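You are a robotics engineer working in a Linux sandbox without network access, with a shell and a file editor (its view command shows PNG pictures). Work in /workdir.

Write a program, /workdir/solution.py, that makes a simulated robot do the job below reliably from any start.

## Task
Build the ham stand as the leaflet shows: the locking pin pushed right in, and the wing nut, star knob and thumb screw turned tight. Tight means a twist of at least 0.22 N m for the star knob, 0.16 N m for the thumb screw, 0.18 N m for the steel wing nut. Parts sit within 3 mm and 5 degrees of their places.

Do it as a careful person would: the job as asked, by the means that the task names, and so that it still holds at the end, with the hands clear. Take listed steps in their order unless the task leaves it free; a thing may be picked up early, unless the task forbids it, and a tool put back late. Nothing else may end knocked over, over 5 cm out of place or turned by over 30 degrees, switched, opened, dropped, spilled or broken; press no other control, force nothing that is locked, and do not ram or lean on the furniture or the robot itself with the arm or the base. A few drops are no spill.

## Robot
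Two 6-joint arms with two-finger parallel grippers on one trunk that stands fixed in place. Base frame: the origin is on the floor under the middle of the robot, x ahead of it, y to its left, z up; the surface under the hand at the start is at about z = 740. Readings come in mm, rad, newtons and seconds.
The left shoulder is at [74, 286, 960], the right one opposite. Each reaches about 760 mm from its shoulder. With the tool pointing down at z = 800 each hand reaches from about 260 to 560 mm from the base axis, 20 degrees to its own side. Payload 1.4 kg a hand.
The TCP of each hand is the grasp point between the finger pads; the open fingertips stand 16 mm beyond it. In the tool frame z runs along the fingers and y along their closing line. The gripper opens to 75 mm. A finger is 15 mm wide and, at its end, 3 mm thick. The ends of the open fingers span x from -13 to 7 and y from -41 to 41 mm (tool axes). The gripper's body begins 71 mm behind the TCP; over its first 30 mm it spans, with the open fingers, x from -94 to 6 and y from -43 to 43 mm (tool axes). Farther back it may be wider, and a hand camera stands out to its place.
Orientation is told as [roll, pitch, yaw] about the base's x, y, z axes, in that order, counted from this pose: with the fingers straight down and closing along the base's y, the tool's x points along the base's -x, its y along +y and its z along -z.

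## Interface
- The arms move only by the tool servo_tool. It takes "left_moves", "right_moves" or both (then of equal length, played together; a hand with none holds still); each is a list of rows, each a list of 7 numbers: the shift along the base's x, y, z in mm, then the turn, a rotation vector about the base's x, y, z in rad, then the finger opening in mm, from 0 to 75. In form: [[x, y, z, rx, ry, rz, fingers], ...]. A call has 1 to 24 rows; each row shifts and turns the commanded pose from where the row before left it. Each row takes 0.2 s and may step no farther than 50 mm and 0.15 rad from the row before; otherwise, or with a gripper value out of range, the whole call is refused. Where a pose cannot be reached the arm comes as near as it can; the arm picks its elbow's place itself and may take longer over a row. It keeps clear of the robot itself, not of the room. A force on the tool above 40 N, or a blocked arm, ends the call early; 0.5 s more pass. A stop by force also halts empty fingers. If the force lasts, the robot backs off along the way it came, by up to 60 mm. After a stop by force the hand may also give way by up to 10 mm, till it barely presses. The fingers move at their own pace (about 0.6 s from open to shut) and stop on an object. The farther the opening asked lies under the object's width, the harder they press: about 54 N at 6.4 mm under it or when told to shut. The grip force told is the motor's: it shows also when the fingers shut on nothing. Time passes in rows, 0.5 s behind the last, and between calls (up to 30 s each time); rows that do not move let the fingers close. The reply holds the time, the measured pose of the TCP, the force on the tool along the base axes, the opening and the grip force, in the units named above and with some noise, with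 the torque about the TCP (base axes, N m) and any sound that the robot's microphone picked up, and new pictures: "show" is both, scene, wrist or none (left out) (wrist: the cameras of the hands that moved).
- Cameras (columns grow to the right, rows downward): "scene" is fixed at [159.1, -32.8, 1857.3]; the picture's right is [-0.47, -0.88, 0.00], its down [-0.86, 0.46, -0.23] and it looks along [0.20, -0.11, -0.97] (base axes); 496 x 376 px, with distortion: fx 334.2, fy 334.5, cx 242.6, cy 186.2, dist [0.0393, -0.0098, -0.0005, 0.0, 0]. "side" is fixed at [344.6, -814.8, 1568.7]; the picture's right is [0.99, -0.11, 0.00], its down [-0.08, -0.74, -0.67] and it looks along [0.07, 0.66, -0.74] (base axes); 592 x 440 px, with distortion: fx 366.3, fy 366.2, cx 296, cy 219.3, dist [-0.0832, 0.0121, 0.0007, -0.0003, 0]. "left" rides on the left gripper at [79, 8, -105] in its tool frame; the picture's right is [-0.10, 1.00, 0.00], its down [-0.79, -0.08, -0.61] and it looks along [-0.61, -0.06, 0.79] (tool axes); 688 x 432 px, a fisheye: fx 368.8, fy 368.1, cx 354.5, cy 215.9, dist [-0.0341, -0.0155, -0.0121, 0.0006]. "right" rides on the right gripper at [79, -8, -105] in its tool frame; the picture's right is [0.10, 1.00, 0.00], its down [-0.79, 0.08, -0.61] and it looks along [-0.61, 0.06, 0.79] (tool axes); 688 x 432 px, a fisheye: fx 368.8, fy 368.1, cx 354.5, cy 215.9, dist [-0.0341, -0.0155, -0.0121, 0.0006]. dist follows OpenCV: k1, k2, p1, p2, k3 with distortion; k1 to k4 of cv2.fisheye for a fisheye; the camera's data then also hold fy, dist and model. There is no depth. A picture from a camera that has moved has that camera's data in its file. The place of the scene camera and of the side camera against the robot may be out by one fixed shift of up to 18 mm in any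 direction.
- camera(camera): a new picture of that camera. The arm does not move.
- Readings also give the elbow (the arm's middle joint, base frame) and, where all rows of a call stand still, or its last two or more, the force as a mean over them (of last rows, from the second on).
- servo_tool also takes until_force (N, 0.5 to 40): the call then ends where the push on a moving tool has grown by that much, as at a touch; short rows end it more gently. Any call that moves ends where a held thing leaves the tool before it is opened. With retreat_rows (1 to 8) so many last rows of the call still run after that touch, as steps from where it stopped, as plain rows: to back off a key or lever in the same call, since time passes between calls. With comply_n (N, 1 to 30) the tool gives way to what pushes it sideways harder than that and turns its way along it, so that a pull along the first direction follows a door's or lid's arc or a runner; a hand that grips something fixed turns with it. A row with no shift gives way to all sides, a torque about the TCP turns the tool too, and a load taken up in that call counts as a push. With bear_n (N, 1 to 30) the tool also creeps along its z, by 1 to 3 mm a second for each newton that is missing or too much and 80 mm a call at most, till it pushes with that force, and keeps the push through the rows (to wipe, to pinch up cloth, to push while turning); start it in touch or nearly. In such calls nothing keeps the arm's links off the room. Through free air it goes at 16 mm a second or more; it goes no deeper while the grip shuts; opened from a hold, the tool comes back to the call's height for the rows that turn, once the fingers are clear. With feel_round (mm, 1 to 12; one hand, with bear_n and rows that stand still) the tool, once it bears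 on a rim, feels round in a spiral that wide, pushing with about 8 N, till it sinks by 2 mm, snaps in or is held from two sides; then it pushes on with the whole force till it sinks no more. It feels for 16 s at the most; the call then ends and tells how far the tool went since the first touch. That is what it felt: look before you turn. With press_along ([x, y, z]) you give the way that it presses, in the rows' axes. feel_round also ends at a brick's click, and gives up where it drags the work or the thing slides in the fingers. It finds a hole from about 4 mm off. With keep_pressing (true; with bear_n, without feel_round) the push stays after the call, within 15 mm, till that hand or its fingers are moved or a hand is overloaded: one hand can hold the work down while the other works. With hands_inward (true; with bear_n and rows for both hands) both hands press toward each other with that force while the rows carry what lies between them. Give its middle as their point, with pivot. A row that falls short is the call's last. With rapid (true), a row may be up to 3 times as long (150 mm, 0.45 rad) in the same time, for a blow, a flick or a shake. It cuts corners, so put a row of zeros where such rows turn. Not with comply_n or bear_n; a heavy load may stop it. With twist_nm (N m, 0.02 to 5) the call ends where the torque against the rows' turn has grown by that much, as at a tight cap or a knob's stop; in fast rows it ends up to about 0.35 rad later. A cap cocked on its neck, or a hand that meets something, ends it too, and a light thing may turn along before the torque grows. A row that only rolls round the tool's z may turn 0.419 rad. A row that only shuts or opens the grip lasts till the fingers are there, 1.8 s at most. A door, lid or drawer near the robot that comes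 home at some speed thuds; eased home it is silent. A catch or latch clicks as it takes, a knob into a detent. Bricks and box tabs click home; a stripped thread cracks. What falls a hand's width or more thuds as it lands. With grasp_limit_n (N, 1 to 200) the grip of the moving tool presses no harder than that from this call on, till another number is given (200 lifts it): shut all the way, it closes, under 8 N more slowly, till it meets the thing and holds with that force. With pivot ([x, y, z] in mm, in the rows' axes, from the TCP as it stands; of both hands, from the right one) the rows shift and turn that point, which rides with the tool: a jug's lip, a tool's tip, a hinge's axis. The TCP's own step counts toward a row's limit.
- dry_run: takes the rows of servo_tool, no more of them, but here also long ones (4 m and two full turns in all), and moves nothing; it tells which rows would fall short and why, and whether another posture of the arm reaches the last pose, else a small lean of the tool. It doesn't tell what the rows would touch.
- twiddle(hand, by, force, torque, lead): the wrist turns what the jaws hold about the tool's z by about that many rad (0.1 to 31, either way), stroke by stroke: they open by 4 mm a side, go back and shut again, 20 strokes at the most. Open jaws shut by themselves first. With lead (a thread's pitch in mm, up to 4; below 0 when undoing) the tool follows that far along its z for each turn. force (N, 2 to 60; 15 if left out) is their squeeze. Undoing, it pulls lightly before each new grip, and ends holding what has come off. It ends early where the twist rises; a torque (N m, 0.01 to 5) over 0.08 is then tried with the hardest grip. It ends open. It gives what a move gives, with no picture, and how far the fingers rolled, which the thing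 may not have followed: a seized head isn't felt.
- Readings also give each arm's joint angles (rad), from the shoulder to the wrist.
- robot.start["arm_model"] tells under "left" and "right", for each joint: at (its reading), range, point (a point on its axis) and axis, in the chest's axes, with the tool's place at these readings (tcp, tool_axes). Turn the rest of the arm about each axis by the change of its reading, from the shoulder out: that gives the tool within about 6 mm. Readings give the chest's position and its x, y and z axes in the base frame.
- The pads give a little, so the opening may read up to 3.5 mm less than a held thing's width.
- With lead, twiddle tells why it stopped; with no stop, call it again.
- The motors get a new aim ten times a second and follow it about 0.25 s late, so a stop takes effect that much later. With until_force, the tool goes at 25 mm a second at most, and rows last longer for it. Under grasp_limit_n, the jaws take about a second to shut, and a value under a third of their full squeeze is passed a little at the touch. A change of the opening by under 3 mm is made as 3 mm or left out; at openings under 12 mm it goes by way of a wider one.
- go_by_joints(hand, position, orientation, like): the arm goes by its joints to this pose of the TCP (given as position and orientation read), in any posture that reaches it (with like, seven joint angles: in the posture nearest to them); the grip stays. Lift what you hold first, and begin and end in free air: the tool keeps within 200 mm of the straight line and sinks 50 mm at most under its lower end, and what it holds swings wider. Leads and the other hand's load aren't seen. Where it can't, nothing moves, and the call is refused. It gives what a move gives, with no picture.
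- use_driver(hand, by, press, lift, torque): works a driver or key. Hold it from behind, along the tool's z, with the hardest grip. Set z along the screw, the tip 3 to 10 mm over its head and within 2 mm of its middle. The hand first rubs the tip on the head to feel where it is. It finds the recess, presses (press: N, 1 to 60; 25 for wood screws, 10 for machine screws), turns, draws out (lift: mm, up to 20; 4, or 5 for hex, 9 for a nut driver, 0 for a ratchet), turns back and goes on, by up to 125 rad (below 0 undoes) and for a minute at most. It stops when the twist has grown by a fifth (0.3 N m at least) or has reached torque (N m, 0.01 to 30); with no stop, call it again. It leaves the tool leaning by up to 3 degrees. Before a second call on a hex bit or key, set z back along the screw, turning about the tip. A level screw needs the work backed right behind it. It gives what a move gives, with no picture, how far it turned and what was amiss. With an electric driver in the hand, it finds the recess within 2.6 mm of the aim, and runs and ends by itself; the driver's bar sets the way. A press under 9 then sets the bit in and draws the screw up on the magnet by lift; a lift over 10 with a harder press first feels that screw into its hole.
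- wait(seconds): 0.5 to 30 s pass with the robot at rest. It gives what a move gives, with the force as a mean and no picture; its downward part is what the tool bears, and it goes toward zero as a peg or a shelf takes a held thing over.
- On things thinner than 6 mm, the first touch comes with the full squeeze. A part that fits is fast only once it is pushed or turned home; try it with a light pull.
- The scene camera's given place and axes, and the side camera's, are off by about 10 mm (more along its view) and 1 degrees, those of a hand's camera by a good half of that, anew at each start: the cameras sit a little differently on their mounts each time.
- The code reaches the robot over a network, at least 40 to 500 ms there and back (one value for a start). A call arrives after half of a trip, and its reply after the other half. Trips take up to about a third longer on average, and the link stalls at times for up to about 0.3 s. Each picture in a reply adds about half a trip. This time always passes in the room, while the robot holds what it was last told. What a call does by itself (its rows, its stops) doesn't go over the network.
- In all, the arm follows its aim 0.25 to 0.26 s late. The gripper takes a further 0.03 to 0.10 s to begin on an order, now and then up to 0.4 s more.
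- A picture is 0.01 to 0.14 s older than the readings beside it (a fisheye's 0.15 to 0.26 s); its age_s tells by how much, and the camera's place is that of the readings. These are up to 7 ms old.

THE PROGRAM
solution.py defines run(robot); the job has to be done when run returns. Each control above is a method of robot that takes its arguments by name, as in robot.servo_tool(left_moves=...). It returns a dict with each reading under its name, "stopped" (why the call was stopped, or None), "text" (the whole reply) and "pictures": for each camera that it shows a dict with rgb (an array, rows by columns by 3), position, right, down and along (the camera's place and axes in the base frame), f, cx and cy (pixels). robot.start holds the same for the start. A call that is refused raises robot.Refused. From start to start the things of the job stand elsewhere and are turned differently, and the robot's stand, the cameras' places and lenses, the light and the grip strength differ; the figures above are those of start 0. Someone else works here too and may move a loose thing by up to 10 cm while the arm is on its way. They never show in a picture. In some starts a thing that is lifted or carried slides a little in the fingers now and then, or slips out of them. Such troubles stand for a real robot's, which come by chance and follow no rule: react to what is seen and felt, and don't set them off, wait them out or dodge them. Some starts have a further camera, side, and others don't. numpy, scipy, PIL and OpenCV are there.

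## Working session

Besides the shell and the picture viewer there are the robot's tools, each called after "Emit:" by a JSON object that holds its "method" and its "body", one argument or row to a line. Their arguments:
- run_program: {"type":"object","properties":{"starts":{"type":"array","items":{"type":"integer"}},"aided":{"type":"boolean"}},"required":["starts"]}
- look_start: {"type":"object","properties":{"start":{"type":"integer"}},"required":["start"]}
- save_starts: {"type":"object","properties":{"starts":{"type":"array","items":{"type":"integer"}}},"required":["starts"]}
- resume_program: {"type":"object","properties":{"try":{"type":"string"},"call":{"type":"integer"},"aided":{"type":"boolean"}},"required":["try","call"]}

Start 0 reads:
clock: 0.0
left_position: [269.2, 49.2, 967.8]
left_orientation: [0.0, -0.014, -0.008]
left_ft_force: [-0.4, 0.2, -0.5]
left_torque: [0.0, 0.02, -0.01]
left_opening: 75.0
left_gripper_force: 0.1
left_joint angles: [0.785, 0.318, 0.0, 1.501, 1.314, 1.581, 0.777]
left_elbow: [132.0, 227.9, 1211.1]
right_position: [332.1, -213.4, 990.1]
right_orientation: [0.013, -0.002, 0.005]
right_ft_force: [0.4, -0.4, -0.9]
right_torque: [0.0, 0.01, -0.04]
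right_opening: 75.0
right_gripper_force: 0.1
right_joint angles: [0.264, 0.209, 0.0, 1.553, 1.374, 1.56, 0.258]
right_elbow: [131.9, -281.0, 1217.9]
chest position: [0.0, -0.0, 959.9]
chest axes: [[1.0, -0.0002, 0.0], [0.0002, 1.0, 0.0], [0.0, 0.0, 1.0]]
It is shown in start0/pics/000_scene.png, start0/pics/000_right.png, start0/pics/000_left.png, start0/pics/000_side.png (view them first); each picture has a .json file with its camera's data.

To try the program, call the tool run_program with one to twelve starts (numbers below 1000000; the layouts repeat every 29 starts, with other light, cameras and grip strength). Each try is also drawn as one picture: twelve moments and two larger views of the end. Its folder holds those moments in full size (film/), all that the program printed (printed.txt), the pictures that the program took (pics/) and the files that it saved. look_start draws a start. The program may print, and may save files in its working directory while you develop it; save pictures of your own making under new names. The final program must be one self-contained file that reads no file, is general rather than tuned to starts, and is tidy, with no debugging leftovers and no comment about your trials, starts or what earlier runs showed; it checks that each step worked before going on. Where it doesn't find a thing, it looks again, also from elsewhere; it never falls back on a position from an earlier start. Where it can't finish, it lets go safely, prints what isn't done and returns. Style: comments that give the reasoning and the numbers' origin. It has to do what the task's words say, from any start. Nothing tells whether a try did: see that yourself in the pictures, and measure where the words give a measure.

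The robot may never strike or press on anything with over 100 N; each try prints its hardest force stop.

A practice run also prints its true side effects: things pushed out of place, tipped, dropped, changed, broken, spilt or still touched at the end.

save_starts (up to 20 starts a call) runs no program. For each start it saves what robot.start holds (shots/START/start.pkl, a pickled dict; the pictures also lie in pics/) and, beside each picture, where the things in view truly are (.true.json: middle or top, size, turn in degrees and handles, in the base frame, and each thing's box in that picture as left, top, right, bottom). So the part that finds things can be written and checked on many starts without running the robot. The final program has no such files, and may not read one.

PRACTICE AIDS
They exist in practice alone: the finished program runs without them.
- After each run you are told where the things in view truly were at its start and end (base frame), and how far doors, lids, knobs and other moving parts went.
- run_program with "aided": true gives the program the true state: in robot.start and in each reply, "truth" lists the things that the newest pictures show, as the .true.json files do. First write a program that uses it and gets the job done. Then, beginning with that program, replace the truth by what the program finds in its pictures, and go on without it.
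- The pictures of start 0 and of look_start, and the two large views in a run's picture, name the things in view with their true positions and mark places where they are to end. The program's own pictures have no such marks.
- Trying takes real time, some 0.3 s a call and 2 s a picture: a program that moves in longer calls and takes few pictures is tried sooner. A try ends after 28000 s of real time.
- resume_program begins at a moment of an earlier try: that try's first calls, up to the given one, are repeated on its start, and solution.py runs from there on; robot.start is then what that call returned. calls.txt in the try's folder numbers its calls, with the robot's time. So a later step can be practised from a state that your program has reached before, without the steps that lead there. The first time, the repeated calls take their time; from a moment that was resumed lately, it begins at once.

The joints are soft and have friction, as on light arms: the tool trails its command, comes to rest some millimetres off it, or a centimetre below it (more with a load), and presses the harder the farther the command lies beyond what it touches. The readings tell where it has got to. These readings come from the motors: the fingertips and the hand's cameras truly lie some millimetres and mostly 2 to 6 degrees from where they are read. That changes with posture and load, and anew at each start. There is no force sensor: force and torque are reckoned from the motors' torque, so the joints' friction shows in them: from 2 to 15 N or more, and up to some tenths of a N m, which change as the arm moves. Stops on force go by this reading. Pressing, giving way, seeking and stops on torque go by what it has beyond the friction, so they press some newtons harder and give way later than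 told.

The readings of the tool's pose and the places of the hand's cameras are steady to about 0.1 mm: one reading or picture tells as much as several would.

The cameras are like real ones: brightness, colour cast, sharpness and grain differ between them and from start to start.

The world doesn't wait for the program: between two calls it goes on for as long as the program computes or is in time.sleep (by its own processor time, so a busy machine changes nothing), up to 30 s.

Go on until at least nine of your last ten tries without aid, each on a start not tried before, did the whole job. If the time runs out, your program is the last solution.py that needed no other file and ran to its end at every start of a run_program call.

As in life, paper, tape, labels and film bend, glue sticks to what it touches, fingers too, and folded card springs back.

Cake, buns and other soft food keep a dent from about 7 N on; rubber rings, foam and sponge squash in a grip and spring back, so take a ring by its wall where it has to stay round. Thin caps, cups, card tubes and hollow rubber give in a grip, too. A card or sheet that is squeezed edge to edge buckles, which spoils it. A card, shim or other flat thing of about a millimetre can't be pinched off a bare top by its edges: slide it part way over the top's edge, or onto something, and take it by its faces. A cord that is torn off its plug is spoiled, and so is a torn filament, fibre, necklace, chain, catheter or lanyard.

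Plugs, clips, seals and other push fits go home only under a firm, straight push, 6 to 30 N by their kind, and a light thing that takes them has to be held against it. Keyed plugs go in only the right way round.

```bash
cd /workdir; ls -laR . | head -100; nproc; free -g; python3 -c "import cv2, numpy, scipy; print(cv2.__version__, numpy.__version__, scipy.__version__)"; pip list 2>/dev/null
```

```text
.:
total 16
drwxr-xr-x  4 agent agent 4096 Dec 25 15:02 .
drwxr-xr-x 22 root  root  4096 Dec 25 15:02 ..
drwxr-xr-x  2 agent agent 4096 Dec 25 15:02 pics
drwxr-xr-x  3 agent agent 4096 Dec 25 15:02 start0

./pics:
total 8
drwxr-xr-x 2 agent agent 4096 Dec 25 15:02 .
drwxr-xr-x 4 agent agent 4096 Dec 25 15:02 ..

./start0:
total 12
drwxr-xr-x 3 agent agent 4096 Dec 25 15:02 .
drwxr-xr-x 4 agent agent 4096 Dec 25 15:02 ..
drwxr-xr-x 2 agent agent 4096 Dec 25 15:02 pics

./start0/pics:
total 1524
drwxr-xr-x 2 agent agent   4096 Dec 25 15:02 .
drwxr-xr-x 3 agent agent   4096 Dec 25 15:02 ..
-rw-r--r-- 1 agent agent    273 Jan  1  1970 000_left.json
-rw-r--r-- 1 agent agent 434581 Jan  1  1970 000_left.png
-rw-r--r-- 1 agent agent    273 Jan  1  1970 000_right.json
-rw-r--r-- 1 agent agent 364788 Jan  1  1970 000_right.png
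-rw-r--r-- 1 agent agent    273 Jan  1  1970 000_scene.json
-rw-r--r-- 1 agent agent 298832 Jan  1  1970 000_scene.png
-rw-r--r-- 1 agent agent    276 Jan  1  1970 000_side.json
-rw-r--r-- 1 agent agent 429322 Jan  1  1970 000_side.png
2
               total        used        free      shared  buff/cache   available
Mem:               3           0           3           0           0           3
Swap:              0           0           0
4.12.0 2.3.5 1.16.1
```

View /workdir/start0/pics/000_scene.png

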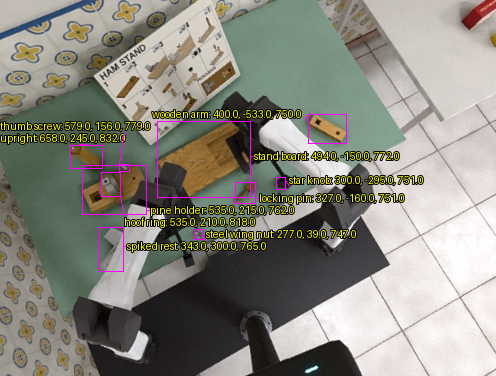

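View /workdir/start0/pics/000_right.png

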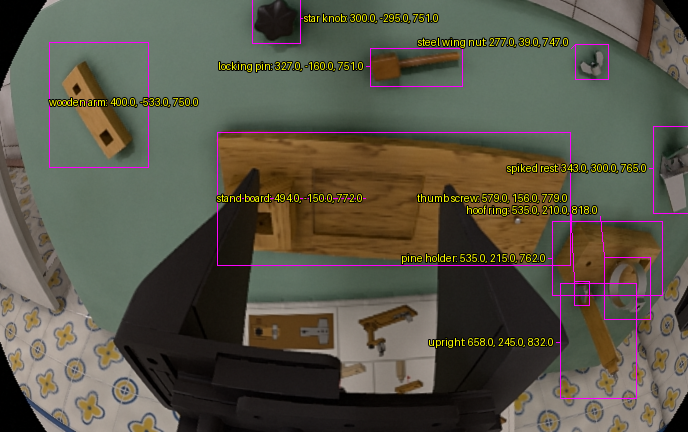

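View /workdir/start0/pics/000_left.png

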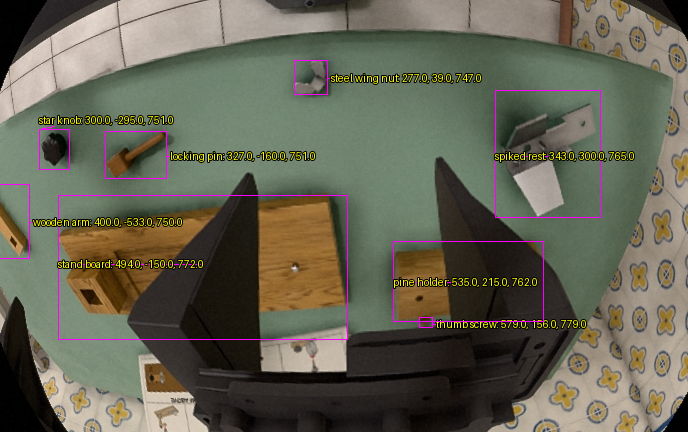

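View /workdir/start0/pics/000_side.png

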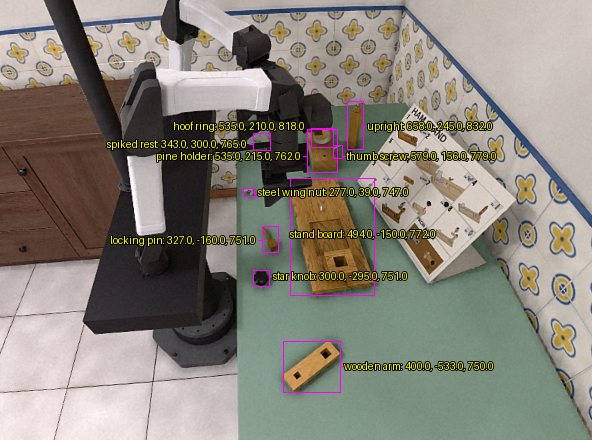

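Emit:
{"method": "save_starts", "body": {
  "starts": [0,1,2,3,4,5,6,7,8,9,10,11,12,13,14,15,16,17,18,19]
}}

```text
shots/0: start.pkl, pics/000_scene.true.json, pics/000_right.true.json, pics/000_left.true.json, pics/000_side.true.json
shots/1: start.pkl, pics/000_scene.true.json, pics/000_right.true.json, pics/000_left.true.json, pics/000_side.true.json
shots/2: start.pkl, pics/000_scene.true.json, pics/000_right.true.json, pics/000_left.true.json, pics/000_side.true.json
shots/3: start.pkl, pics/000_scene.true.json, pics/000_right.true.json, pics/000_left.true.json, pics/000_side.true.json
shots/4: start.pkl, pics/000_scene.true.json, pics/000_right.true.json, pics/000_left.true.json, pics/000_side.true.json
shots/5: start.pkl, pics/000_scene.true.json, pics/000_right.true.json, pics/000_left.true.json, pics/000_side.true.json
shots/6: start.pkl, pics/000_scene.true.json, pics/000_right.true.json, pics/000_left.true.json, pics/000_side.true.json
shots/7: start.pkl, pics/000_scene.true.json, pics/000_right.true.json, pics/000_left.true.json, pics/000_side.true.json
shots/8: start.pkl, pics/000_scene.true.json, pics/000_right.true.json, pics/000_left.true.json, pics/000_side.true.json
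shots/9: start.pkl, pics/000_scene.true.json, pics/000_right.true.json, pics/000_left.true.json, pics/000_side.true.json
shots/10: start.pkl, pics/000_scene.true.json, pics/000_right.true.json, pics/000_left.true.json, pics/000_side.true.json
shots/11: start.pkl, pics/000_scene.true.json, pics/000_right.true.json, pics/000_left.true.json, pics/000_side.true.json
shots/12: start.pkl, pics/000_scene.true.json, pics/000_right.true.json, pics/000_left.true.json, pics/000_side.true.json
shots/13: start.pkl, pics/000_scene.true.json, pics/000_right.true.json, pics/000_left.true.json, pics/000_side.true.json
shots/14: start.pkl, pics/000_scene.true.json, pics/000_right.true.json, pics/000_left.true.json, pics/000_side.true.json
shots/15: start.pkl, pics/000_scene.true.json, pics/000_right.true.json, pics/000_left.true.json, pics/000_side.true.json
shots/16: start.pkl, pics/000_scene.true.json, pics/000_right.true.json, pics/000_left.true.json, pics/000_side.true.json
shots/17: start.pkl, pics/000_scene.true.json, pics/000_right.true.json, pics/000_left.true.json, pics/000_side.true.json
shots/18: start.pkl, pics/000_scene.true.json, pics/000_right.true.json, pics/000_left.true.json, pics/000_side.true.json
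shots/19: start.pkl, pics/000_scene.true.json, pics/000_right.true.json, pics/000_left.true.json, pics/000_side.true.json
```

```bash
cd /workdir; cat start0/pics/*.json; echo; ls shots shots/0 shots/0/* pics | head -60
```

```text
{"position": [189.5, 58.0, 1072.2], "right": [0.1089, 0.994, 0.0022], "down": [0.7775, -0.0866, 0.6229], "along": [0.6194, -0.0661, -0.7823], "f": 368.8, "cx": 354.5, "cy": 215.9, "fy": 368.1, "dist": [-0.0341, -0.0155, -0.0121, 0.0006], "model": "fisheye", "age_s": 0.209}{"position": [253.3, -222.9, 1094.3], "right": [-0.0996, 0.995, 0.0111], "down": [0.7851, 0.0716, 0.6152], "along": [0.6113, 0.0699, -0.7883], "f": 368.8, "cx": 354.5, "cy": 215.9, "fy": 368.1, "dist": [-0.0341, -0.0155, -0.0121, 0.0006], "model": "fisheye", "age_s": 0.19}{"position": [159.1, -32.8, 1857.3], "right": [-0.4748, -0.8801, 0.0], "down": [-0.8564, 0.4621, -0.2304], "along": [0.2028, -0.1094, -0.9731], "f": 334.2, "cx": 242.6, "cy": 186.2, "fy": 334.5, "dist": [0.0393, -0.0098, -0.0005, 0.0, 0], "model": "radial", "age_s": 0.051}{"position": [344.6, -814.8, 1568.7], "right": [0.9941, -0.1082, 0.0], "down": [-0.0805, -0.7394, -0.6684], "along": [0.0723, 0.6645, -0.7438], "f": 366.3, "cx": 296.0, "cy": 219.3, "fy": 366.2, "dist": [-0.0832, 0.0121, 0.0007, -0.0003, 0], "model": "radial", "age_s": 0.113}
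shots/0/start.pkl

pics:

shots:
0
1
10
11
12
13
14
15
16
17
18
19
2
3
4
5
6
7
8
9

shots/0:
pics
start.pkl

shots/0/pics:
000_left.json
000_left.png
000_left.true.json
000_right.json
000_right.png
000_right.true.json
000_scene.json
000_scene.png
000_scene.true.json
000_side.json
000_side.png
000_side.true.json
```

Emit:
{"method": "save_starts", "body": {
  "starts": [20,21,22,23,24,25,26,27,28,29,30,31,32,33,34,35,36,37,38,39]
}}

```text
shots/20: start.pkl, pics/000_scene.true.json, pics/000_right.true.json, pics/000_left.true.json, pics/000_side.true.json
shots/21: start.pkl, pics/000_scene.true.json, pics/000_right.true.json, pics/000_left.true.json, pics/000_side.true.json
shots/22: start.pkl, pics/000_scene.true.json, pics/000_right.true.json, pics/000_left.true.json, pics/000_side.true.json
shots/23: start.pkl, pics/000_scene.true.json, pics/000_right.true.json, pics/000_left.true.json, pics/000_side.true.json
shots/24: start.pkl, pics/000_scene.true.json, pics/000_right.true.json, pics/000_left.true.json, pics/000_side.true.json
shots/25: start.pkl, pics/000_scene.true.json, pics/000_right.true.json, pics/000_left.true.json, pics/000_side.true.json
shots/26: start.pkl, pics/000_scene.true.json, pics/000_right.true.json, pics/000_left.true.json, pics/000_side.true.json
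shots/27: start.pkl, pics/000_scene.true.json, pics/000_right.true.json, pics/000_left.true.json, pics/000_side.true.json
shots/28: start.pkl, pics/000_scene.true.json, pics/000_right.true.json, pics/000_left.true.json, pics/000_side.true.json
shots/29: start.pkl, pics/000_scene.true.json, pics/000_right.true.json, pics/000_left.true.json, pics/000_side.true.json
shots/30: start.pkl, pics/000_scene.true.json, pics/000_right.true.json, pics/000_left.true.json, pics/000_side.true.json
shots/31: start.pkl, pics/000_scene.true.json, pics/000_right.true.json, pics/000_left.true.json, pics/000_side.true.json
shots/32: start.pkl, pics/000_scene.true.json, pics/000_right.true.json, pics/000_left.true.json, pics/000_side.true.json
shots/33: start.pkl, pics/000_scene.true.json, pics/000_right.true.json, pics/000_left.true.json, pics/000_side.true.json
shots/34: start.pkl, pics/000_scene.true.json, pics/000_right.true.json, pics/000_left.true.json, pics/000_side.true.json
shots/35: start.pkl, pics/000_scene.true.json, pics/000_right.true.json, pics/000_left.true.json, pics/000_side.true.json
shots/36: start.pkl, pics/000_scene.true.json, pics/000_right.true.json, pics/000_left.true.json, pics/000_side.true.json
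shots/37: start.pkl, pics/000_scene.true.json, pics/000_right.true.json, pics/000_left.true.json, pics/000_side.true.json
shots/38: start.pkl, pics/000_scene.true.json, pics/000_right.true.json, pics/000_left.true.json, pics/000_side.true.json
shots/39: start.pkl, pics/000_scene.true.json, pics/000_right.true.json, pics/000_left.true.json, pics/000_side.true.json
```

```bash
cd /workdir; cat shots/0/pics/000_scene.true.json; echo; python3 -c "
import pickle
d=pickle.load(open('shots/0/start.pkl','rb'))
for k,v in d.items():
    if k=='pictures':
        for c,p in v.items(): print(c,{a:(b if a!='rgb' else b.shape) for a,b in p.items()})
    else: print(k,':',v)
"
```

```text
{"time_s": 0.0, "things": [{"name": "stand board", "centre": [494.0, -150.0, 772.0], "size": [400.0, 160.0, 64.0], "yaw": -87.0, "tilt": 0, "foot_top_z": [740.0, 804.0], "box": [157, 121, 250, 197]}, {"name": "spiked rest", "centre": [343.0, 300.0, 765.0], "size": [130.0, 116.0, 50.0], "yaw": 115.0, "tilt": 0, "foot_top_z": [740.0, 790.0], "box": [99, 227, 123, 271]}, {"name": "upright", "centre": [658.0, 245.0, 832.0], "size": [30.0, 30.0, 185.0], "yaw": 55.0, "tilt": 0, "foot_top_z": [740.0, 925.0], "box": [70, 145, 102, 168]}, {"name": "locking pin", "centre": [327.0, -160.0, 751.0], "size": [22.0, 86.0, 22.0], "yaw": 20.0, "tilt": 0, "foot_top_z": [740.0, 762.0], "box": [235, 182, 255, 203]}, {"name": "wooden arm", "centre": [400.0, -533.0, 750.0], "size": [130.0, 40.0, 20.0], "yaw": 31.0, "tilt": 0, "foot_top_z": [740.0, 760.0], "box": [308, 114, 346, 143]}, {"name": "hoof ring", "centre": [535.0, 210.0, 818.0], "size": [22.0, 71.0, 105.0], "yaw": -90.0, "tilt": 0, "foot_top_z": [766.0, 871.0], "box": [101, 172, 120, 196]}, {"name": "steel wing nut", "centre": [277.0, 39.0, 747.0], "size": [36.0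, 14.0, 21.0], "yaw": -40.0, "tilt": 90, "foot_top_z": [740.0, 754.0], "box": [194, 229, 202, 239]}, {"name": "star knob", "centre": [300.0, -295.0, 751.0], "size": [40.0, 35.0, 23.0], "yaw": -97.0, "tilt": 0, "foot_top_z": [740.0, 763.0], "box": [276, 177, 285, 189]}, {"name": "thumb screw", "centre": [579.0, 156.0, 779.0], "size": [34.0, 16.0, 65.0], "yaw": 29.0, "tilt": 0, "foot_top_z": [747.0, 812.0], "box": [119, 164, 129, 171]}, {"name": "pine holder", "centre": [535.0, 215.0, 762.0], "size": [190.0, 80.0, 45.0], "yaw": -90.0, "tilt": 0, "foot_top_z": [740.0, 785.0], "box": [82, 165, 146, 214]}]}
stopped : None
text : clock: 0.0
left_position: [269.2, 49.2, 967.8]
left_orientation: [0.0, -0.014, -0.008]
left_ft_force: [-0.4, 0.2, -0.5]
left_torque: [0.0, 0.02, -0.01]
left_opening: 75.0
left_gripper_force: 0.1
left_joint angles: [0.785, 0.318, 0.0, 1.501, 1.314, 1.581, 0.777]
left_elbow: [132.0, 227.9, 1211.1]
right_position: [332.1, -213.4, 990.1]
right_orientation: [0.013, -0.002, 0.005]
right_ft_force: [0.4, -0.4, -0.9]
right_torque: [0.0, 0.01, -0.04]
right_opening: 75.0
right_gripper_force: 0.1
right_joint angles: [0.264, 0.209, 0.0, 1.553, 1.374, 1.56, 0.258]
right_elbow: [131.9, -281.0, 1217.9]
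chest position: [0.0, -0.0, 959.9]
chest axes: [[1.0, -0.0002, 0.0], [0.0002, 1.0, 0.0], [0.0, 0.0, 1.0]]
clock : 0.0
left_position : [269.2, 49.2, 967.8]
left_orientation : [0.0, -0.014, -0.008]
left_ft_force : [-0.4, 0.2, -0.5]
left_torque : [0.0, 0.02, -0.01]
left_opening : 75.0
left_gripper_force : 0.1
left_joint angles : [0.785, 0.318, 0.0, 1.501, 1.314, 1.581, 0.777]
left_elbow : [132.0, 227.9, 1211.1]
right_position : [332.1, -213.4, 990.1]
right_orientation : [0.013, -0.002, 0.005]
right_ft_force : [0.4, -0.4, -0.9]
right_torque : [0.0, 0.01, -0.04]
right_opening : 75.0
right_gripper_force : 0.1
right_joint angles : [0.264, 0.209, 0.0, 1.553, 1.374, 1.56, 0.258]
right_elbow : [131.9, -281.0, 1217.9]
chest position : [0.0, -0.0, 959.9]
chest axes : [[1.0, -0.0002, 0.0], [0.0002, 1.0, 0.0], [0.0, 0.0, 1.0]]
scene {'position': array([ 159.1,  -32.8, 1857.3]), 'right': array([-0.4748, -0.8801,  0.    ]), 'down': array([-0.8564,  0.4621, -0.2304]), 'along': array([ 0.2028, -0.1094, -0.9731]), 'f': 334.2, 'cx': 242.6, 'cy': 186.2, 'fy': 334.5, 'dist': array([ 0.0393, -0.0098, -0.0005,  0.    ,  0.    ]), 'model': 'radial', 'age_s': 0.051, 'rgb': (376, 496, 3)}
right {'position': array([ 253.3, -222.9, 1094.3]), 'right': array([-0.0996,  0.995 ,  0.0111]), 'down': array([0.7851, 0.0716, 0.6152]), 'along': array([ 0.6113,  0.0699, -0.7883]), 'f': 368.8, 'cx': 354.5, 'cy': 215.9, 'fy': 368.1, 'dist': array([-0.0341, -0.0155, -0.0121,  0.0006]), 'model': 'fisheye', 'age_s': 0.19, 'rgb': (432, 688, 3)}
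left {'position': array([ 189.5,   58. , 1072.2]), 'right': array([0.1089, 0.994 , 0.0022]), 'down': array([ 0.7775, -0.0866,  0.6229]), 'along': array([ 0.6194, -0.0661, -0.7823]), 'f': 368.8, 'cx': 354.5, 'cy': 215.9, 'fy': 368.1, 'dist': array([-0.0341, -0.0155, -0.0121,  0.0006]), 'model': 'fisheye', 'age_s': 0.209, 'rgb': (432, 688, 3)}
side {'position': array([ 344.6, -814.8, 1568.7]), 'right': array([ 0.9941, -0.1082,  0.    ]), 'down': array([-0.0805, -0.7394, -0.6684]), 'along': array([ 0.0723,  0.6645, -0.7438]), 'f': 366.3, 'cx': 296.0, 'cy': 219.3, 'fy': 366.2, 'dist': array([-0.0832,  0.0121,  0.0007, -0.0003,  0.    ]), 'model': 'radial', 'age_s': 0.113, 'rgb': (440, 592, 3)}
arm_model : {'left': {'at': [0.78557, 0.31713, 0.0, 1.50186, 1.31371, 1.58057, 0.77685], 'range': [[-2.58309, 3.01942], [-1.53589, 2.05949], [0.0, 0.0], [0.03491, 3.05433], [-1.53589, 1.53589], [0.03491, 3.10669], [-2.05949, 2.05949]], 'point': [[60.0, 300.0, -40.9], [74.1, 285.8, 0.0], [74.1, 285.8, 0.0], [132.3, 227.6, 250.8], [310.7, 49.2, 248.8], [339.1, 20.8, 175.2], [311.6, 48.8, 139.5]], 'axis': [[0.0, 0.0, -1.0], [0.7073, 0.707, 0.0], [0.0, 0.0, 0.0], [0.7073, 0.707, 0.0], [0.7073, 0.707, 0.0], [0.7069, -0.7072, 0.0088], [-0.0131, -0.0006, 0.9999]], 'slides': [False, False, False, False, False, False, False], 'tcp': [269.3, 49.2, 7.9], 'tool_axes': [[-0.9999, 0.0087, -0.0131], [0.0087, 1.0, 0.0007], [0.0131, 0.0006, -0.9999]]}, 'right': {'at': [0.26354, 0.20892, 0.0, 1.55387, 1.37375, 1.56032, 0.25883], 'range': [[-2.58309, 3.01942], [-1.53589, 2.05949], [0.0, 0.0], [0.03491, 3.05433], [-1.53589, 1.53589], [0.03491, 3.10669], [-2.05949, 2.05949]], 'point': [[60.0, -300.0, -40.9], [79.3, -294.8, 0.0], [79.3, -294.8, 0.0], [132.2, -280.5, 258.3], [375.4, -214.9, 270.4], [413.9, -204.5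, 196.6], [375.9, -214.4, 161.1]], 'axis': [[0.0, 0.0, 1.0], [-0.2605, 0.9655, 0.0], [0.0, 0.0, 0.0], [-0.2605, 0.9655, 0.0], [-0.2605, 0.9655, 0.0], [-0.9655, -0.2605, -0.005], [0.0022, 0.0114, -0.9999]], 'slides': [False, False, False, False, False, False, False], 'tcp': [332.2, -213.1, 30.0], 'tool_axes': [[-1.0, -0.0048, -0.0022], [-0.0048, 0.9999, 0.0113], [0.0022, 0.0114, -0.9999]]}}
```

```bash
cd /workdir; python3 -c "
import json,glob,pickle
import numpy as np
for s in range(40):
    d={}
    for f in glob.glob(f'shots/{s}/pics/*.true.json'):
        for t in json.load(open(f))['things']: d[t['name']]=t
    st=pickle.load(open(f'shots/{s}/start.pkl','rb'))
    print(s, list(st['pictures']), st['left_position'], st['right_position'], st['chest position'])
    if s<30:
      print('   ', ' | '.join(f\"{n.split()[-1]} {int(t['centre'][0])},{int(t['centre'][1])},{int(t['centre'][2])} y{int(t['yaw'])} t{t['tilt']}\" for n,t in sorted(d.items())))
"
python3 -c "
import json,glob,collections
S=collections.defaultdict(set)
for f in glob.glob('/workdir/shots/*/pics/*.true.json'):
    for t in json.load(open(f))['things']: S[t['name']].add(tuple(t['size']))
for k,v in S.items(): print(k,v)
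"
```

```text
0 ['scene', 'right', 'left', 'side'] [269.2, 49.2, 967.8] [332.1, -213.4, 990.1] [0.0, -0.0, 959.9]
    ring 535,210,818 y-90 t0 | pin 327,-160,751 y20 t0 | holder 535,215,762 y-90 t0 | rest 343,300,765 y115 t0 | board 494,-150,772 y-87 t0 | knob 300,-295,751 y-97 t0 | nut 277,39,747 y-40 t90 | screw 579,156,779 y29 t0 | upright 658,245,832 y55 t0 | arm 400,-533,750 y31 t0
1 ['scene', 'right', 'left', 'side'] [311.6, 116.9, 967.5] [254.3, -93.8, 1013.4] [0.1, -0.2, 960.0]
    ring 631,286,818 y-109 t0 | pin 401,-278,751 y104 t0 | holder 633,290,762 y-109 t0 | rest 446,319,765 y180 t0 | board 565,-37,772 y-84 t0 | knob 489,-432,751 y-95 t0 | nut 373,-13,747 y-46 t90 | screw 403,143,748 y-71 t90 | upright 607,456,832 y177 t0 | arm 532,-366,750 y179 t0
2 ['scene', 'right', 'left', 'side'] [307.5, 125.5, 1000.0] [319.2, -95.8, 967.0] [-0.1, 0.2, 959.9]
    ring 456,262,818 y-91 t0 | leaflet 727,-21,873 y-104 t0 | pin 302,-347,751 y-161 t0 | holder 456,267,762 y-91 t0 | rest 311,329,765 y131 t0 | board 384,-56,772 y-94 t0 | knob 498,-411,751 y135 t0 | nut 238,-30,747 y-108 t90 | screw 552,264,748 y-160 t90 | upright 549,389,832 y27 t0 | arm 442,-303,750 y1 t0
3 ['scene', 'right', 'left', 'side'] [257.4, 86.1, 991.6] [309.8, -123.7, 966.6] [0.1, -0.0, 960.1]
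    ring 442,259,818 y-91 t0 | leaflet 722,-101,873 y-88 t0 | pin 293,-328,751 y163 t0 | holder 442,264,762 y-91 t0 | rest 297,373,765 y109 t0 | board 419,-87,772 y-89 t0 | knob 456,-363,751 y128 t0 | nut 295,-99,747 y-139 t90 | screw 547,155,748 y176 t90 | upright 517,404,832 y-123 t0 | arm 585,-402,750 y-101 t0
4 ['scene', 'right', 'left', 'side'] [270.6, 444.9, 964.5] [285.3, -171.6, 1010.9] [0.0, -0.0, 960.0]
    ring 553,288,818 y-81 t0 | pin 362,-234,751 y176 t0 | holder 553,293,762 y-81 t0 | rest 392,345,765 y154 t0 | board 510,-70,772 y-90 t0 | knob 420,-354,751 y66 t0 | nut 385,-8,747 y20 t90 | screw 642,63,748 y29 t90 | upright 735,275,832 y26 t0 | arm 548,-388,750 y-15 t0
5 ['scene', 'right', 'left', 'side'] [269.3, 455.4, 1015.2] [312.9, -111.3, 967.2] [0.0, -0.1, 960.0]
    ring 533,356,818 y-85 t0 | pin 363,-138,751 y174 t0 | holder 532,361,762 y-85 t0 | rest 386,291,765 y-92 t0 | board 485,-23,772 y-89 t0 | knob 385,-298,751 y74 t0 | nut 334,-4,747 y-168 t90 | screw 629,115,748 y134 t90 | upright 320,187,832 y106 t0 | arm 510,-329,750 y177 t0
6 ['scene', 'right', 'left', 'side'] [323.5, 228.8, 967.3] [267.4, -46.3, 967.1] [-0.1, 0.1, 960.0]
    ring 512,350,818 y-101 t0 | pin 261,-294,751 y-97 t0 | holder 513,355,762 y-101 t0 | rest 314,441,765 y81 t0 | board 410,30,772 y-90 t0 | knob 375,-304,751 y-77 t0 | nut 282,225,747 y-131 t90 | screw 380,298,748 y157 t90 | upright 621,469,832 y17 t0 | arm 461,-279,750 y116 t0
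7 ['scene', 'right', 'left', 'side'] [274.2, 444.2, 965.7] [283.9, -174.1, 997.7] [0.2, 0.1, 960.0]
    ring 535,260,818 y-90 t0 | pin 301,-239,751 y152 t0 | holder 535,265,762 y-90 t0 | rest 335,394,765 y117 t0 | board 478,-80,772 y97 t0 | knob 484,-344,751 y-120 t0 | nut 318,-50,747 y-105 t90 | screw 401,215,748 y-169 t90 | upright 607,240,832 y-83 t0 | arm 364,-520,750 y-161 t0
8 ['scene', 'right', 'left', 'side'] [267.5, 58.9, 967.5] [340.0, -200.2, 966.5] [0.1, 0.0, 959.9]
    ring 461,240,818 y-83 t0 | leaflet 607,-201,873 y-90 t0 | pin 231,-319,751 y-24 t0 | holder 460,245,762 y-83 t0 | rest 293,285,765 y73 t0 | board 367,-169,772 y-91 t0 | knob 296,-451,751 y2 t0 | nut 310,79,747 y-19 t90 | screw 567,116,748 y-101 t90 | upright 620,256,832 y-26 t0 | arm 560,-487,750 y170 t0
9 ['scene', 'right', 'left', 'side'] [326.3, 224.1, 966.2] [265.1, -56.9, 967.2] [0.0, -0.0, 959.9]
    ring 496,404,818 y-87 t0 | pin 298,-244,751 y-135 t0 | holder 496,409,762 y-87 t0 | rest 317,464,765 y58 t0 | board 377,24,772 y-88 t0 | knob 369,-324,751 y25 t0 | nut 207,103,747 y49 t90 | screw 527,310,779 y159 t4 | upright 584,227,832 y160 t0 | arm 505,-262,750 y105 t0
10 ['scene', 'right', 'left', 'side'] [279.4, 435.8, 965.3] [322.9, -227.2, 966.8] [-0.1, 0.0, 960.0]
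    ring 523,255,818 y-92 t0 | pin 354,-376,751 y123 t0 | holder 523,260,762 y-92 t0 | rest 384,304,765 y82 t0 | board 538,-127,772 y-92 t0 | knob 590,-405,751 y105 t0 | nut 397,15,747 y37 t90 | screw 647,149,748 y27 t90 | upright 758,255,832 y-143 t0 | arm 379,-525,750 y-166 t0
11 ['scene', 'right', 'left', 'side'] [298.8, 146.7, 966.9] [282.1, -429.9, 964.5] [-0.1, 0.0, 960.0]
    ring 639,371,818 y-96 t0 | pin 383,-129,751 y1 t0 | rest 453,430,765 y148 t0 | board 561,24,772 y-90 t0 | knob 527,-292,751 y36 t0 | nut 327,123,747 y32 t90 | screw 428,183,748 y171 t90 | upright 385,266,832 y34 t0 | arm 388,-223,750 y4 t0
12 ['scene', 'right', 'left', 'side'] [313.8, 106.9, 967.5] [348.3, -187.1, 967.1] [-0.0, 0.1, 960.0]
    ring 482,357,818 y-82 t0 | leaflet 742,-11,873 y-92 t0 | pin 290,-179,751 y155 t0 | holder 481,362,762 y-82 t0 | rest 298,359,765 y106 t0 | board 475,-35,772 y-85 t0 | knob 372,-282,751 y-68 t0 | nut 243,-23,747 y46 t90 | screw 555,221,748 y127 t90 | upright 237,84,832 y84 t0 | arm 515,-466,750 y74 t0
13 ['scene', 'right', 'left', 'side'] [299.3, 151.3, 967.1] [290.3, -163.1, 1004.8] [0.0, 0.0, 960.1]
    ring 541,321,818 y-93 t0 | pin 304,-95,751 y5 t0 | holder 541,326,762 y-93 t0 | rest 366,333,765 y14 t0 | board 483,-39,772 y-101 t0 | knob 422,-320,751 y-101 t0 | nut 312,-11,747 y-110 t90 | screw 532,200,748 y82 t90 | upright 740,240,832 y-100 t0 | arm 466,-438,750 y-175 t0
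14 ['scene', 'right', 'left', 'side'] [308.0, 129.7, 966.5] [299.9, -145.0, 1008.3] [-0.1, 0.1, 959.7]
    ring 663,278,818 y-56 t0 | pin 368,-237,751 y-91 t0 | holder 660,282,762 y-56 t0 | rest 457,343,765 y-161 t0 | board 520,-104,772 y-91 t0 | knob 380,-427,751 y45 t0 | nut 359,63,747 y-102 t90 | screw 352,133,748 y170 t90 | upright 338,257,832 y153 t0 | arm 508,-425,750 y-164 t0
15 ['scene', 'right', 'left', 'side'] [315.1, 109.8, 967.4] [309.4, -119.8, 967.5] [-0.0, -0.1, 960.1]
    ring 536,294,818 y-94 t0 | pin 384,-188,751 y95 t0 | holder 536,299,762 y-94 t0 | rest 375,326,765 y100 t0 | board 586,-65,772 y88 t0 | knob 374,-280,751 y-175 t0 | nut 449,43,747 y37 t90 | screw 378,-45,748 y130 t90 | upright 637,393,832 y-179 t0 | arm 555,-343,750 y13 t0
16 ['scene', 'right', 'left', 'side'] [328.7, 222.2, 967.2] [314.6, -107.1, 967.7] [0.2, -0.1, 959.9]
    ring 531,334,818 y-89 t0 | pin 419,-325,751 y-4 t0 | holder 531,339,762 y-89 t0 | rest 379,284,765 y63 t0 | board 460,-20,772 y-90 t0 | knob 492,-480,751 y129 t0 | nut 310,6,747 y-176 t90 | screw 593,175,748 y82 t90 | upright 410,450,832 y-98 t0 | arm 557,-308,750 y134 t0
17 ['scene', 'right', 'left', 'side'] [303.4, 140.7, 987.2] [315.5, -109.0, 967.3] [0.0, -0.1, 960.0]
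    ring 509,328,818 y-88 t0 | pin 296,-251,751 y154 t0 | holder 509,333,762 y-88 t0 | rest 325,320,765 y85 t0 | board 508,-23,772 y-92 t0 | knob 464,-340,751 y90 t0 | nut 357,91,747 y173 t90 | screw 313,167,748 y66 t90 | upright 599,254,832 y-77 t0 | arm 604,-312,750 y79 t0
18 ['scene', 'right', 'left', 'side'] [304.6, 389.7, 964.3] [311.9, -289.1, 966.4] [0.0, 0.1, 959.8]
    ring 639,206,818 y-101 t0 | pin 384,-424,751 y-1 t0 | holder 640,211,762 y-101 t0 | rest 476,244,765 y51 t0 | board 465,-157,772 y-90 t0 | knob 460,-427,751 y36 t0 | nut 344,-83,747 y120 t90 | screw 623,-68,748 y-30 t90 | upright 589,44,832 y-11 t0 | arm 479,-543,750 y-136 t0
19 ['scene', 'right', 'left', 'side'] [266.0, 52.1, 967.0] [301.2, -140.5, 966.9] [-0.0, 0.0, 960.0]
    ring 457,204,818 y-62 t0 | leaflet 576,-154,873 y-86 t0 | pin 182,-344,751 y-19 t0 | holder 454,209,762 y-62 t0 | rest 267,179,765 y-13 t0 | board 337,-146,772 y-94 t0 | knob 288,-406,751 y-29 t0 | nut 192,-62,747 y74 t90 | screw 517,185,779 y-63 t1 | upright 561,379,832 y75 t0 | arm 443,-493,750 y-51 t0
20 ['scene', 'right', 'left', 'side'] [270.3, 453.7, 963.2] [300.1, -145.9, 990.3] [0.1, 0.1, 959.8]
    ring 510,363,818 y-100 t0 | pin 304,-347,751 y87 t0 | holder 510,368,762 y-100 t0 | rest 353,296,765 y143 t0 | board 474,-22,772 y-99 t0 | knob 370,-406,751 y-103 t0 | nut 291,99,747 y-57 t90 | screw 628,201,748 y12 t90 | upright 622,102,832 y-94 t0 | arm 463,-449,750 y123 t0
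21 ['scene', 'right', 'left', 'side'] [257.7, 85.1, 1002.0] [259.2, -469.0, 967.7] [-0.0, 0.2, 960.1]
    ring 511,284,818 y-91 t0 | pin 361,-422,751 y-48 t0 | holder 511,289,762 y-91 t0 | rest 360,304,765 y-125 t0 | board 484,-108,772 y-91 t0 | knob 435,-519,751 y23 t0 | nut 285,145,747 y86 t90 | screw 482,145,772 y26 t0 | upright 727,254,832 y91 t0 | arm 584,-382,750 y-170 t0
22 ['scene', 'right', 'left', 'side'] [305.2, 130.5, 967.9] [306.7, -126.9, 967.3] [-0.0, 0.0, 960.2]
    ring 592,263,818 y-85 t0 | pin 272,-278,751 y148 t0 | holder 591,268,762 y-85 t0 | rest 356,316,765 y95 t0 | board 427,-17,772 y92 t0 | knob 362,-293,751 y-83 t0 | nut 294,-6,747 y116 t90 | screw 482,307,748 y177 t90 | upright 608,82,832 y-35 t0 | arm 598,-362,750 y159 t0
23 ['scene', 'right', 'left', 'side'] [332.9, 212.1, 966.8] [264.3, -63.4, 993.8] [0.0, 0.2, 959.9]
    ring 485,360,818 y-90 t0 | leaflet 711,118,873 y-90 t0 | pin 245,-111,751 y-178 t0 | holder 485,365,762 y-90 t0 | rest 330,403,765 y150 t0 | board 457,-8,772 y75 t0 | knob 323,-334,751 y95 t0 | nut 266,110,747 y-53 t90 | screw 335,264,748 y24 t90 | upright 573,246,832 y85 t0 | arm 482,-301,750 y148 t0
24 ['scene', 'right', 'left', 'side'] [318.7, 107.5, 966.8] [279.7, -181.0, 1003.2] [-0.1, -0.1, 960.0]
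    ring 468,244,818 y-99 t0 | pin 305,-259,751 y41 t0 | holder 469,249,762 y-99 t0 | rest 296,189,765 y76 t0 | board 460,-139,772 y-87 t0 | knob 310,-502,751 y153 t0 | nut 259,-61,747 y-103 t90 | screw 457,180,779 y-99 t0 | upright 561,145,832 y-37 t0 | arm 457,-445,750 y-105 t0
25 ['scene', 'right', 'left', 'side'] [296.3, 153.3, 967.4] [341.4, -195.5, 966.8] [-0.1, -0.0, 960.1]
    ring 583,266,818 y-92 t0 | leaflet 730,-177,873 y-101 t0 | pin 256,-240,751 y1 t0 | holder 583,271,762 y-92 t0 | rest 285,181,765 y0 t0 | board 465,-85,772 y-90 t0 | knob 273,-369,751 y-142 t0 | nut 324,30,747 y34 t90 | screw 468,243,748 y-42 t90 | upright 285,373,832 y-100 t0 | arm 467,-483,750 y67 t0
26 ['scene', 'right', 'left', 'side'] [268.7, 50.8, 968.0] [312.8, -240.4, 966.4] [-0.1, -0.1, 960.2]
    ring 477,169,818 y-87 t0 | leaflet 743,-229,873 y-90 t0 | pin 260,-388,751 y-136 t0 | holder 477,174,762 y-87 t0 | rest 321,148,765 y-95 t0 | board 425,-153,772 y-92 t0 | knob 477,-457,751 y94 t0 | nut 242,-82,747 y-121 t90 | screw 557,-21,748 y3 t90 | upright 408,313,832 y134 t0 | arm 366,-625,750 y-71 t0
27 ['scene', 'right', 'left', 'side'] [269.8, 48.6, 967.4] [316.5, -234.9, 966.3] [-0.1, -0.1, 960.1]
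    ring 595,228,818 y-92 t0 | pin 316,-341,751 y175 t0 | holder 595,233,762 y-92 t0 | rest 397,184,765 y178 t0 | board 465,-112,772 y-90 t0 | knob 485,-420,751 y-164 t0 | nut 270,-8,747 y-93 t90 | screw 655,97,748 y101 t90 | upright 274,139,832 y-6 t0 | arm 340,-515,750 y98 t0
28 ['scene', 'right', 'left', 'side'] [306.2, 132.9, 967.0] [257.8, -81.6, 1017.5] [0.1, 0.0, 960.0]
    ring 559,350,818 y-100 t0 | pin 277,-283,751 y-7 t0 | holder 560,355,762 y-100 t0 | rest 387,386,765 y-162 t0 | board 415,-30,772 y-94 t0 | knob 418,-362,751 y-32 t0 | nut 267,143,747 y-31 t90 | screw 602,52,748 y-170 t90 | upright 313,218,832 y116 t0 | arm 599,-166,750 y166 t0
29 ['scene', 'right', 'left', 'side'] [282.2, 431.5, 993.1] [282.4, -176.9, 1020.8] [0.1, 0.1, 960.0]
    ring 535,210,818 y-90 t0 | pin 327,-160,751 y20 t0 | holder 535,215,762 y-90 t0 | rest 343,300,765 y115 t0 | board 494,-150,772 y-87 t0 | knob 300,-295,751 y-97 t0 | nut 277,39,747 y-40 t90 | screw 579,156,779 y29 t0 | upright 658,245,832 y55 t0 | arm 400,-533,750 y31 t0
30 ['scene', 'right', 'left', 'side'] [309.6, 123.1, 987.3] [305.8, -129.1, 967.0] [-0.3, 0.0, 960.0]
31 ['scene', 'right', 'left', 'side'] [307.5, 130.8, 966.7] [254.7, -92.8, 1001.1] [-0.0, -0.2, 960.0]
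32 ['scene', 'right', 'left', 'side'] [264.0, 71.3, 967.3] [309.3, -121.8, 967.0] [-0.1, -0.1, 960.1]
33 ['scene', 'right', 'left', 'side'] [264.4, 64.0, 992.4] [300.4, -144.1, 966.6] [0.0, -0.1, 959.9]
34 ['scene', 'right', 'left', 'side'] [313.6, 107.7, 967.8] [305.7, -130.0, 967.0] [-0.0, -0.1, 960.0]
35 ['scene', 'right', 'left', 'side'] [211.6, 516.0, 967.4] [298.0, -398.3, 963.7] [0.0, -0.0, 959.9]
36 ['scene', 'right', 'left', 'side'] [265.8, 71.6, 967.4] [347.6, -184.3, 967.5] [0.1, 0.1, 959.9]
37 ['scene', 'right', 'left', 'side'] [264.1, 61.7, 967.7] [347.8, -190.6, 966.8] [0.0, 0.0, 959.9]
38 ['scene', 'right', 'left', 'side'] [346.1, 259.0, 966.3] [318.9, -89.5, 967.2] [0.0, -0.1, 960.2]
39 ['scene', 'right', 'left', 'side'] [318.4, 108.1, 966.3] [328.3, -219.3, 966.9] [0.1, 0.0, 960.1]
stand board {(400.0, 160.0, 64.0)}
spiked rest {(130.0, 116.0, 50.0)}
upright {(30.0, 30.0, 185.0)}
locking pin {(22.0, 86.0, 22.0)}
wooden arm {(130.0, 40.0, 20.0)}
hoof ring {(22.0, 71.0, 105.0)}
steel wing nut {(36.0, 14.0, 21.0)}
star knob {(40.0, 35.0, 23.0)}
thumb screw {(34.0, 16.0, 65.0)}
pine holder {(190.0, 80.0, 45.0)}
leaflet {(420.0, 193.0, 265.0)}
```

```bash
cd /workdir; mkdir -p v; python3 -c "
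from PIL import Image
ims=[Image.open(f'shots/{s}/pics/000_scene.png') for s in range(1,13)]
W,H=ims[0].size
o=Image.new('RGB',(W*4,H*3))
for i,m in enumerate(ims): o.paste(m,(i%4*W,i//4*H))
o.save('v/a.png')
"
```

```text
(no output)
```

View /workdir/v/a.png

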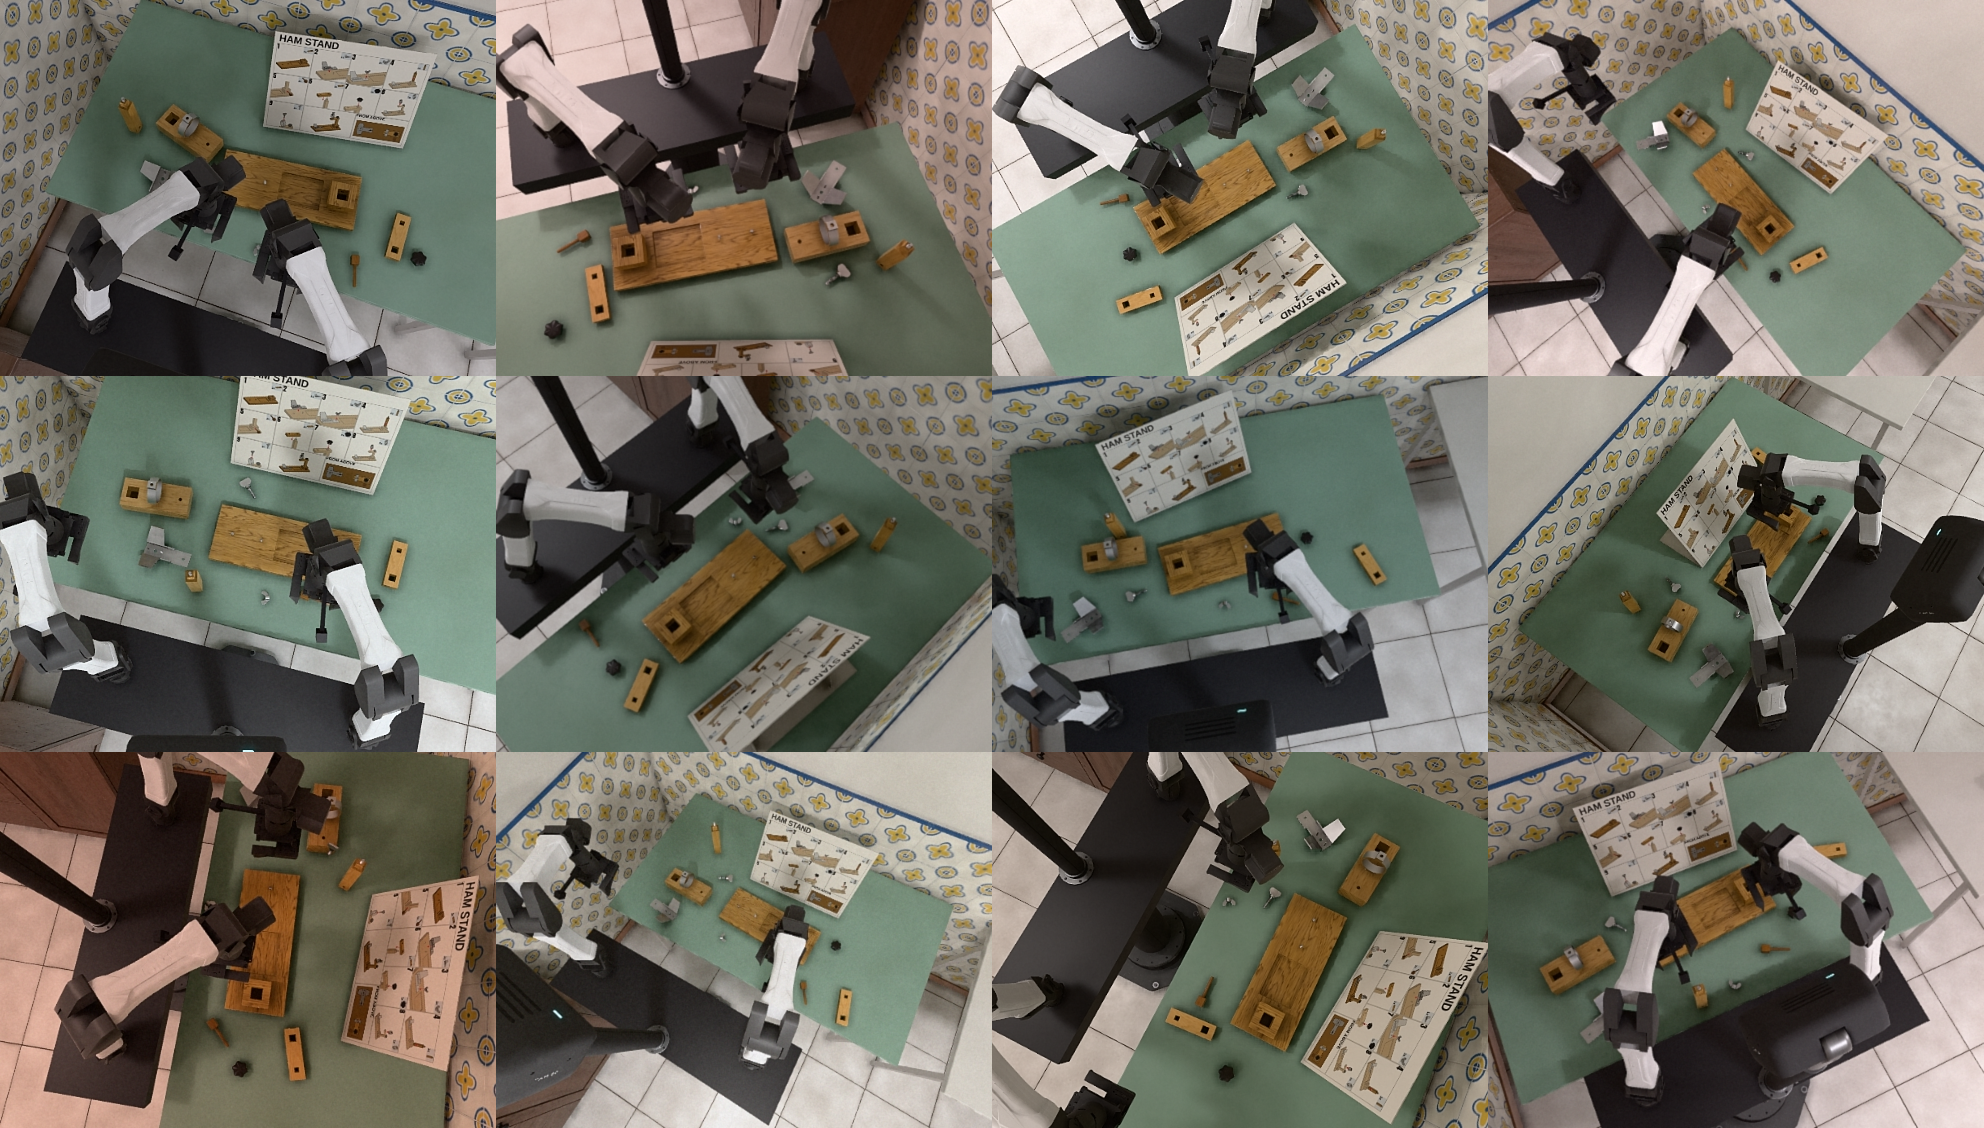

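```bash
cd /workdir; cat > solution.py <<'EOF'
import numpy as np, time, os, sys
from scipy.spatial.transform import Rotation as Rot
R0 = np.diag([-1., 1., -1.])
def ori2R(o): return Rot.from_euler('xyz', o).as_matrix() @ R0
def run(robot):
    print(os.getcwd(), sys.version, [a for a in dir(robot) if not a.startswith('_')])
    st = robot.start
    cmd = {h: [np.array(st[h+'_position']), ori2R(st[h+'_orientation'])] for h in ('left','right')}
    def go(h, p, R, op=75, show='none'):
        p0, Rr = cmd[h]
        d = np.array(p)-p0; w = Rot.from_matrix(R@Rr.T).as_rotvec()
        n = int(max(1, np.ceil(np.linalg.norm(d)/40), np.ceil(np.linalg.norm(w)/0.14)))
        rows = [list(d/n)+list(w/n)+[op]]*n
        r = robot.servo_tool(**{h+'_moves': rows})
        cmd[h] = [np.array(p, float), R]
        print(h, p, r['stopped'], r[h+'_position'], r[h+'_orientation'], r[h+'_ft_force'])
        return r
    r = go('left', [300, 350, 1000], ori2R([0,0,0]))
    print(r['text'])
    for p in ([500,-200,960],[560,-100,960],[560,-200,960],[560,-300,960],[540,-100,900],[540,-200,900],[540,-300,900],[520,-100,850],[520,-200,850],[520,-300,850]):
        p=[p[0]-30,p[1],p[2]+25]
        r = go('right', p, ori2R([0,-0.7,0]))
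        r = robot.camera(camera='right')
    print(r['text'])
EOF
```

```text
(no output)
```

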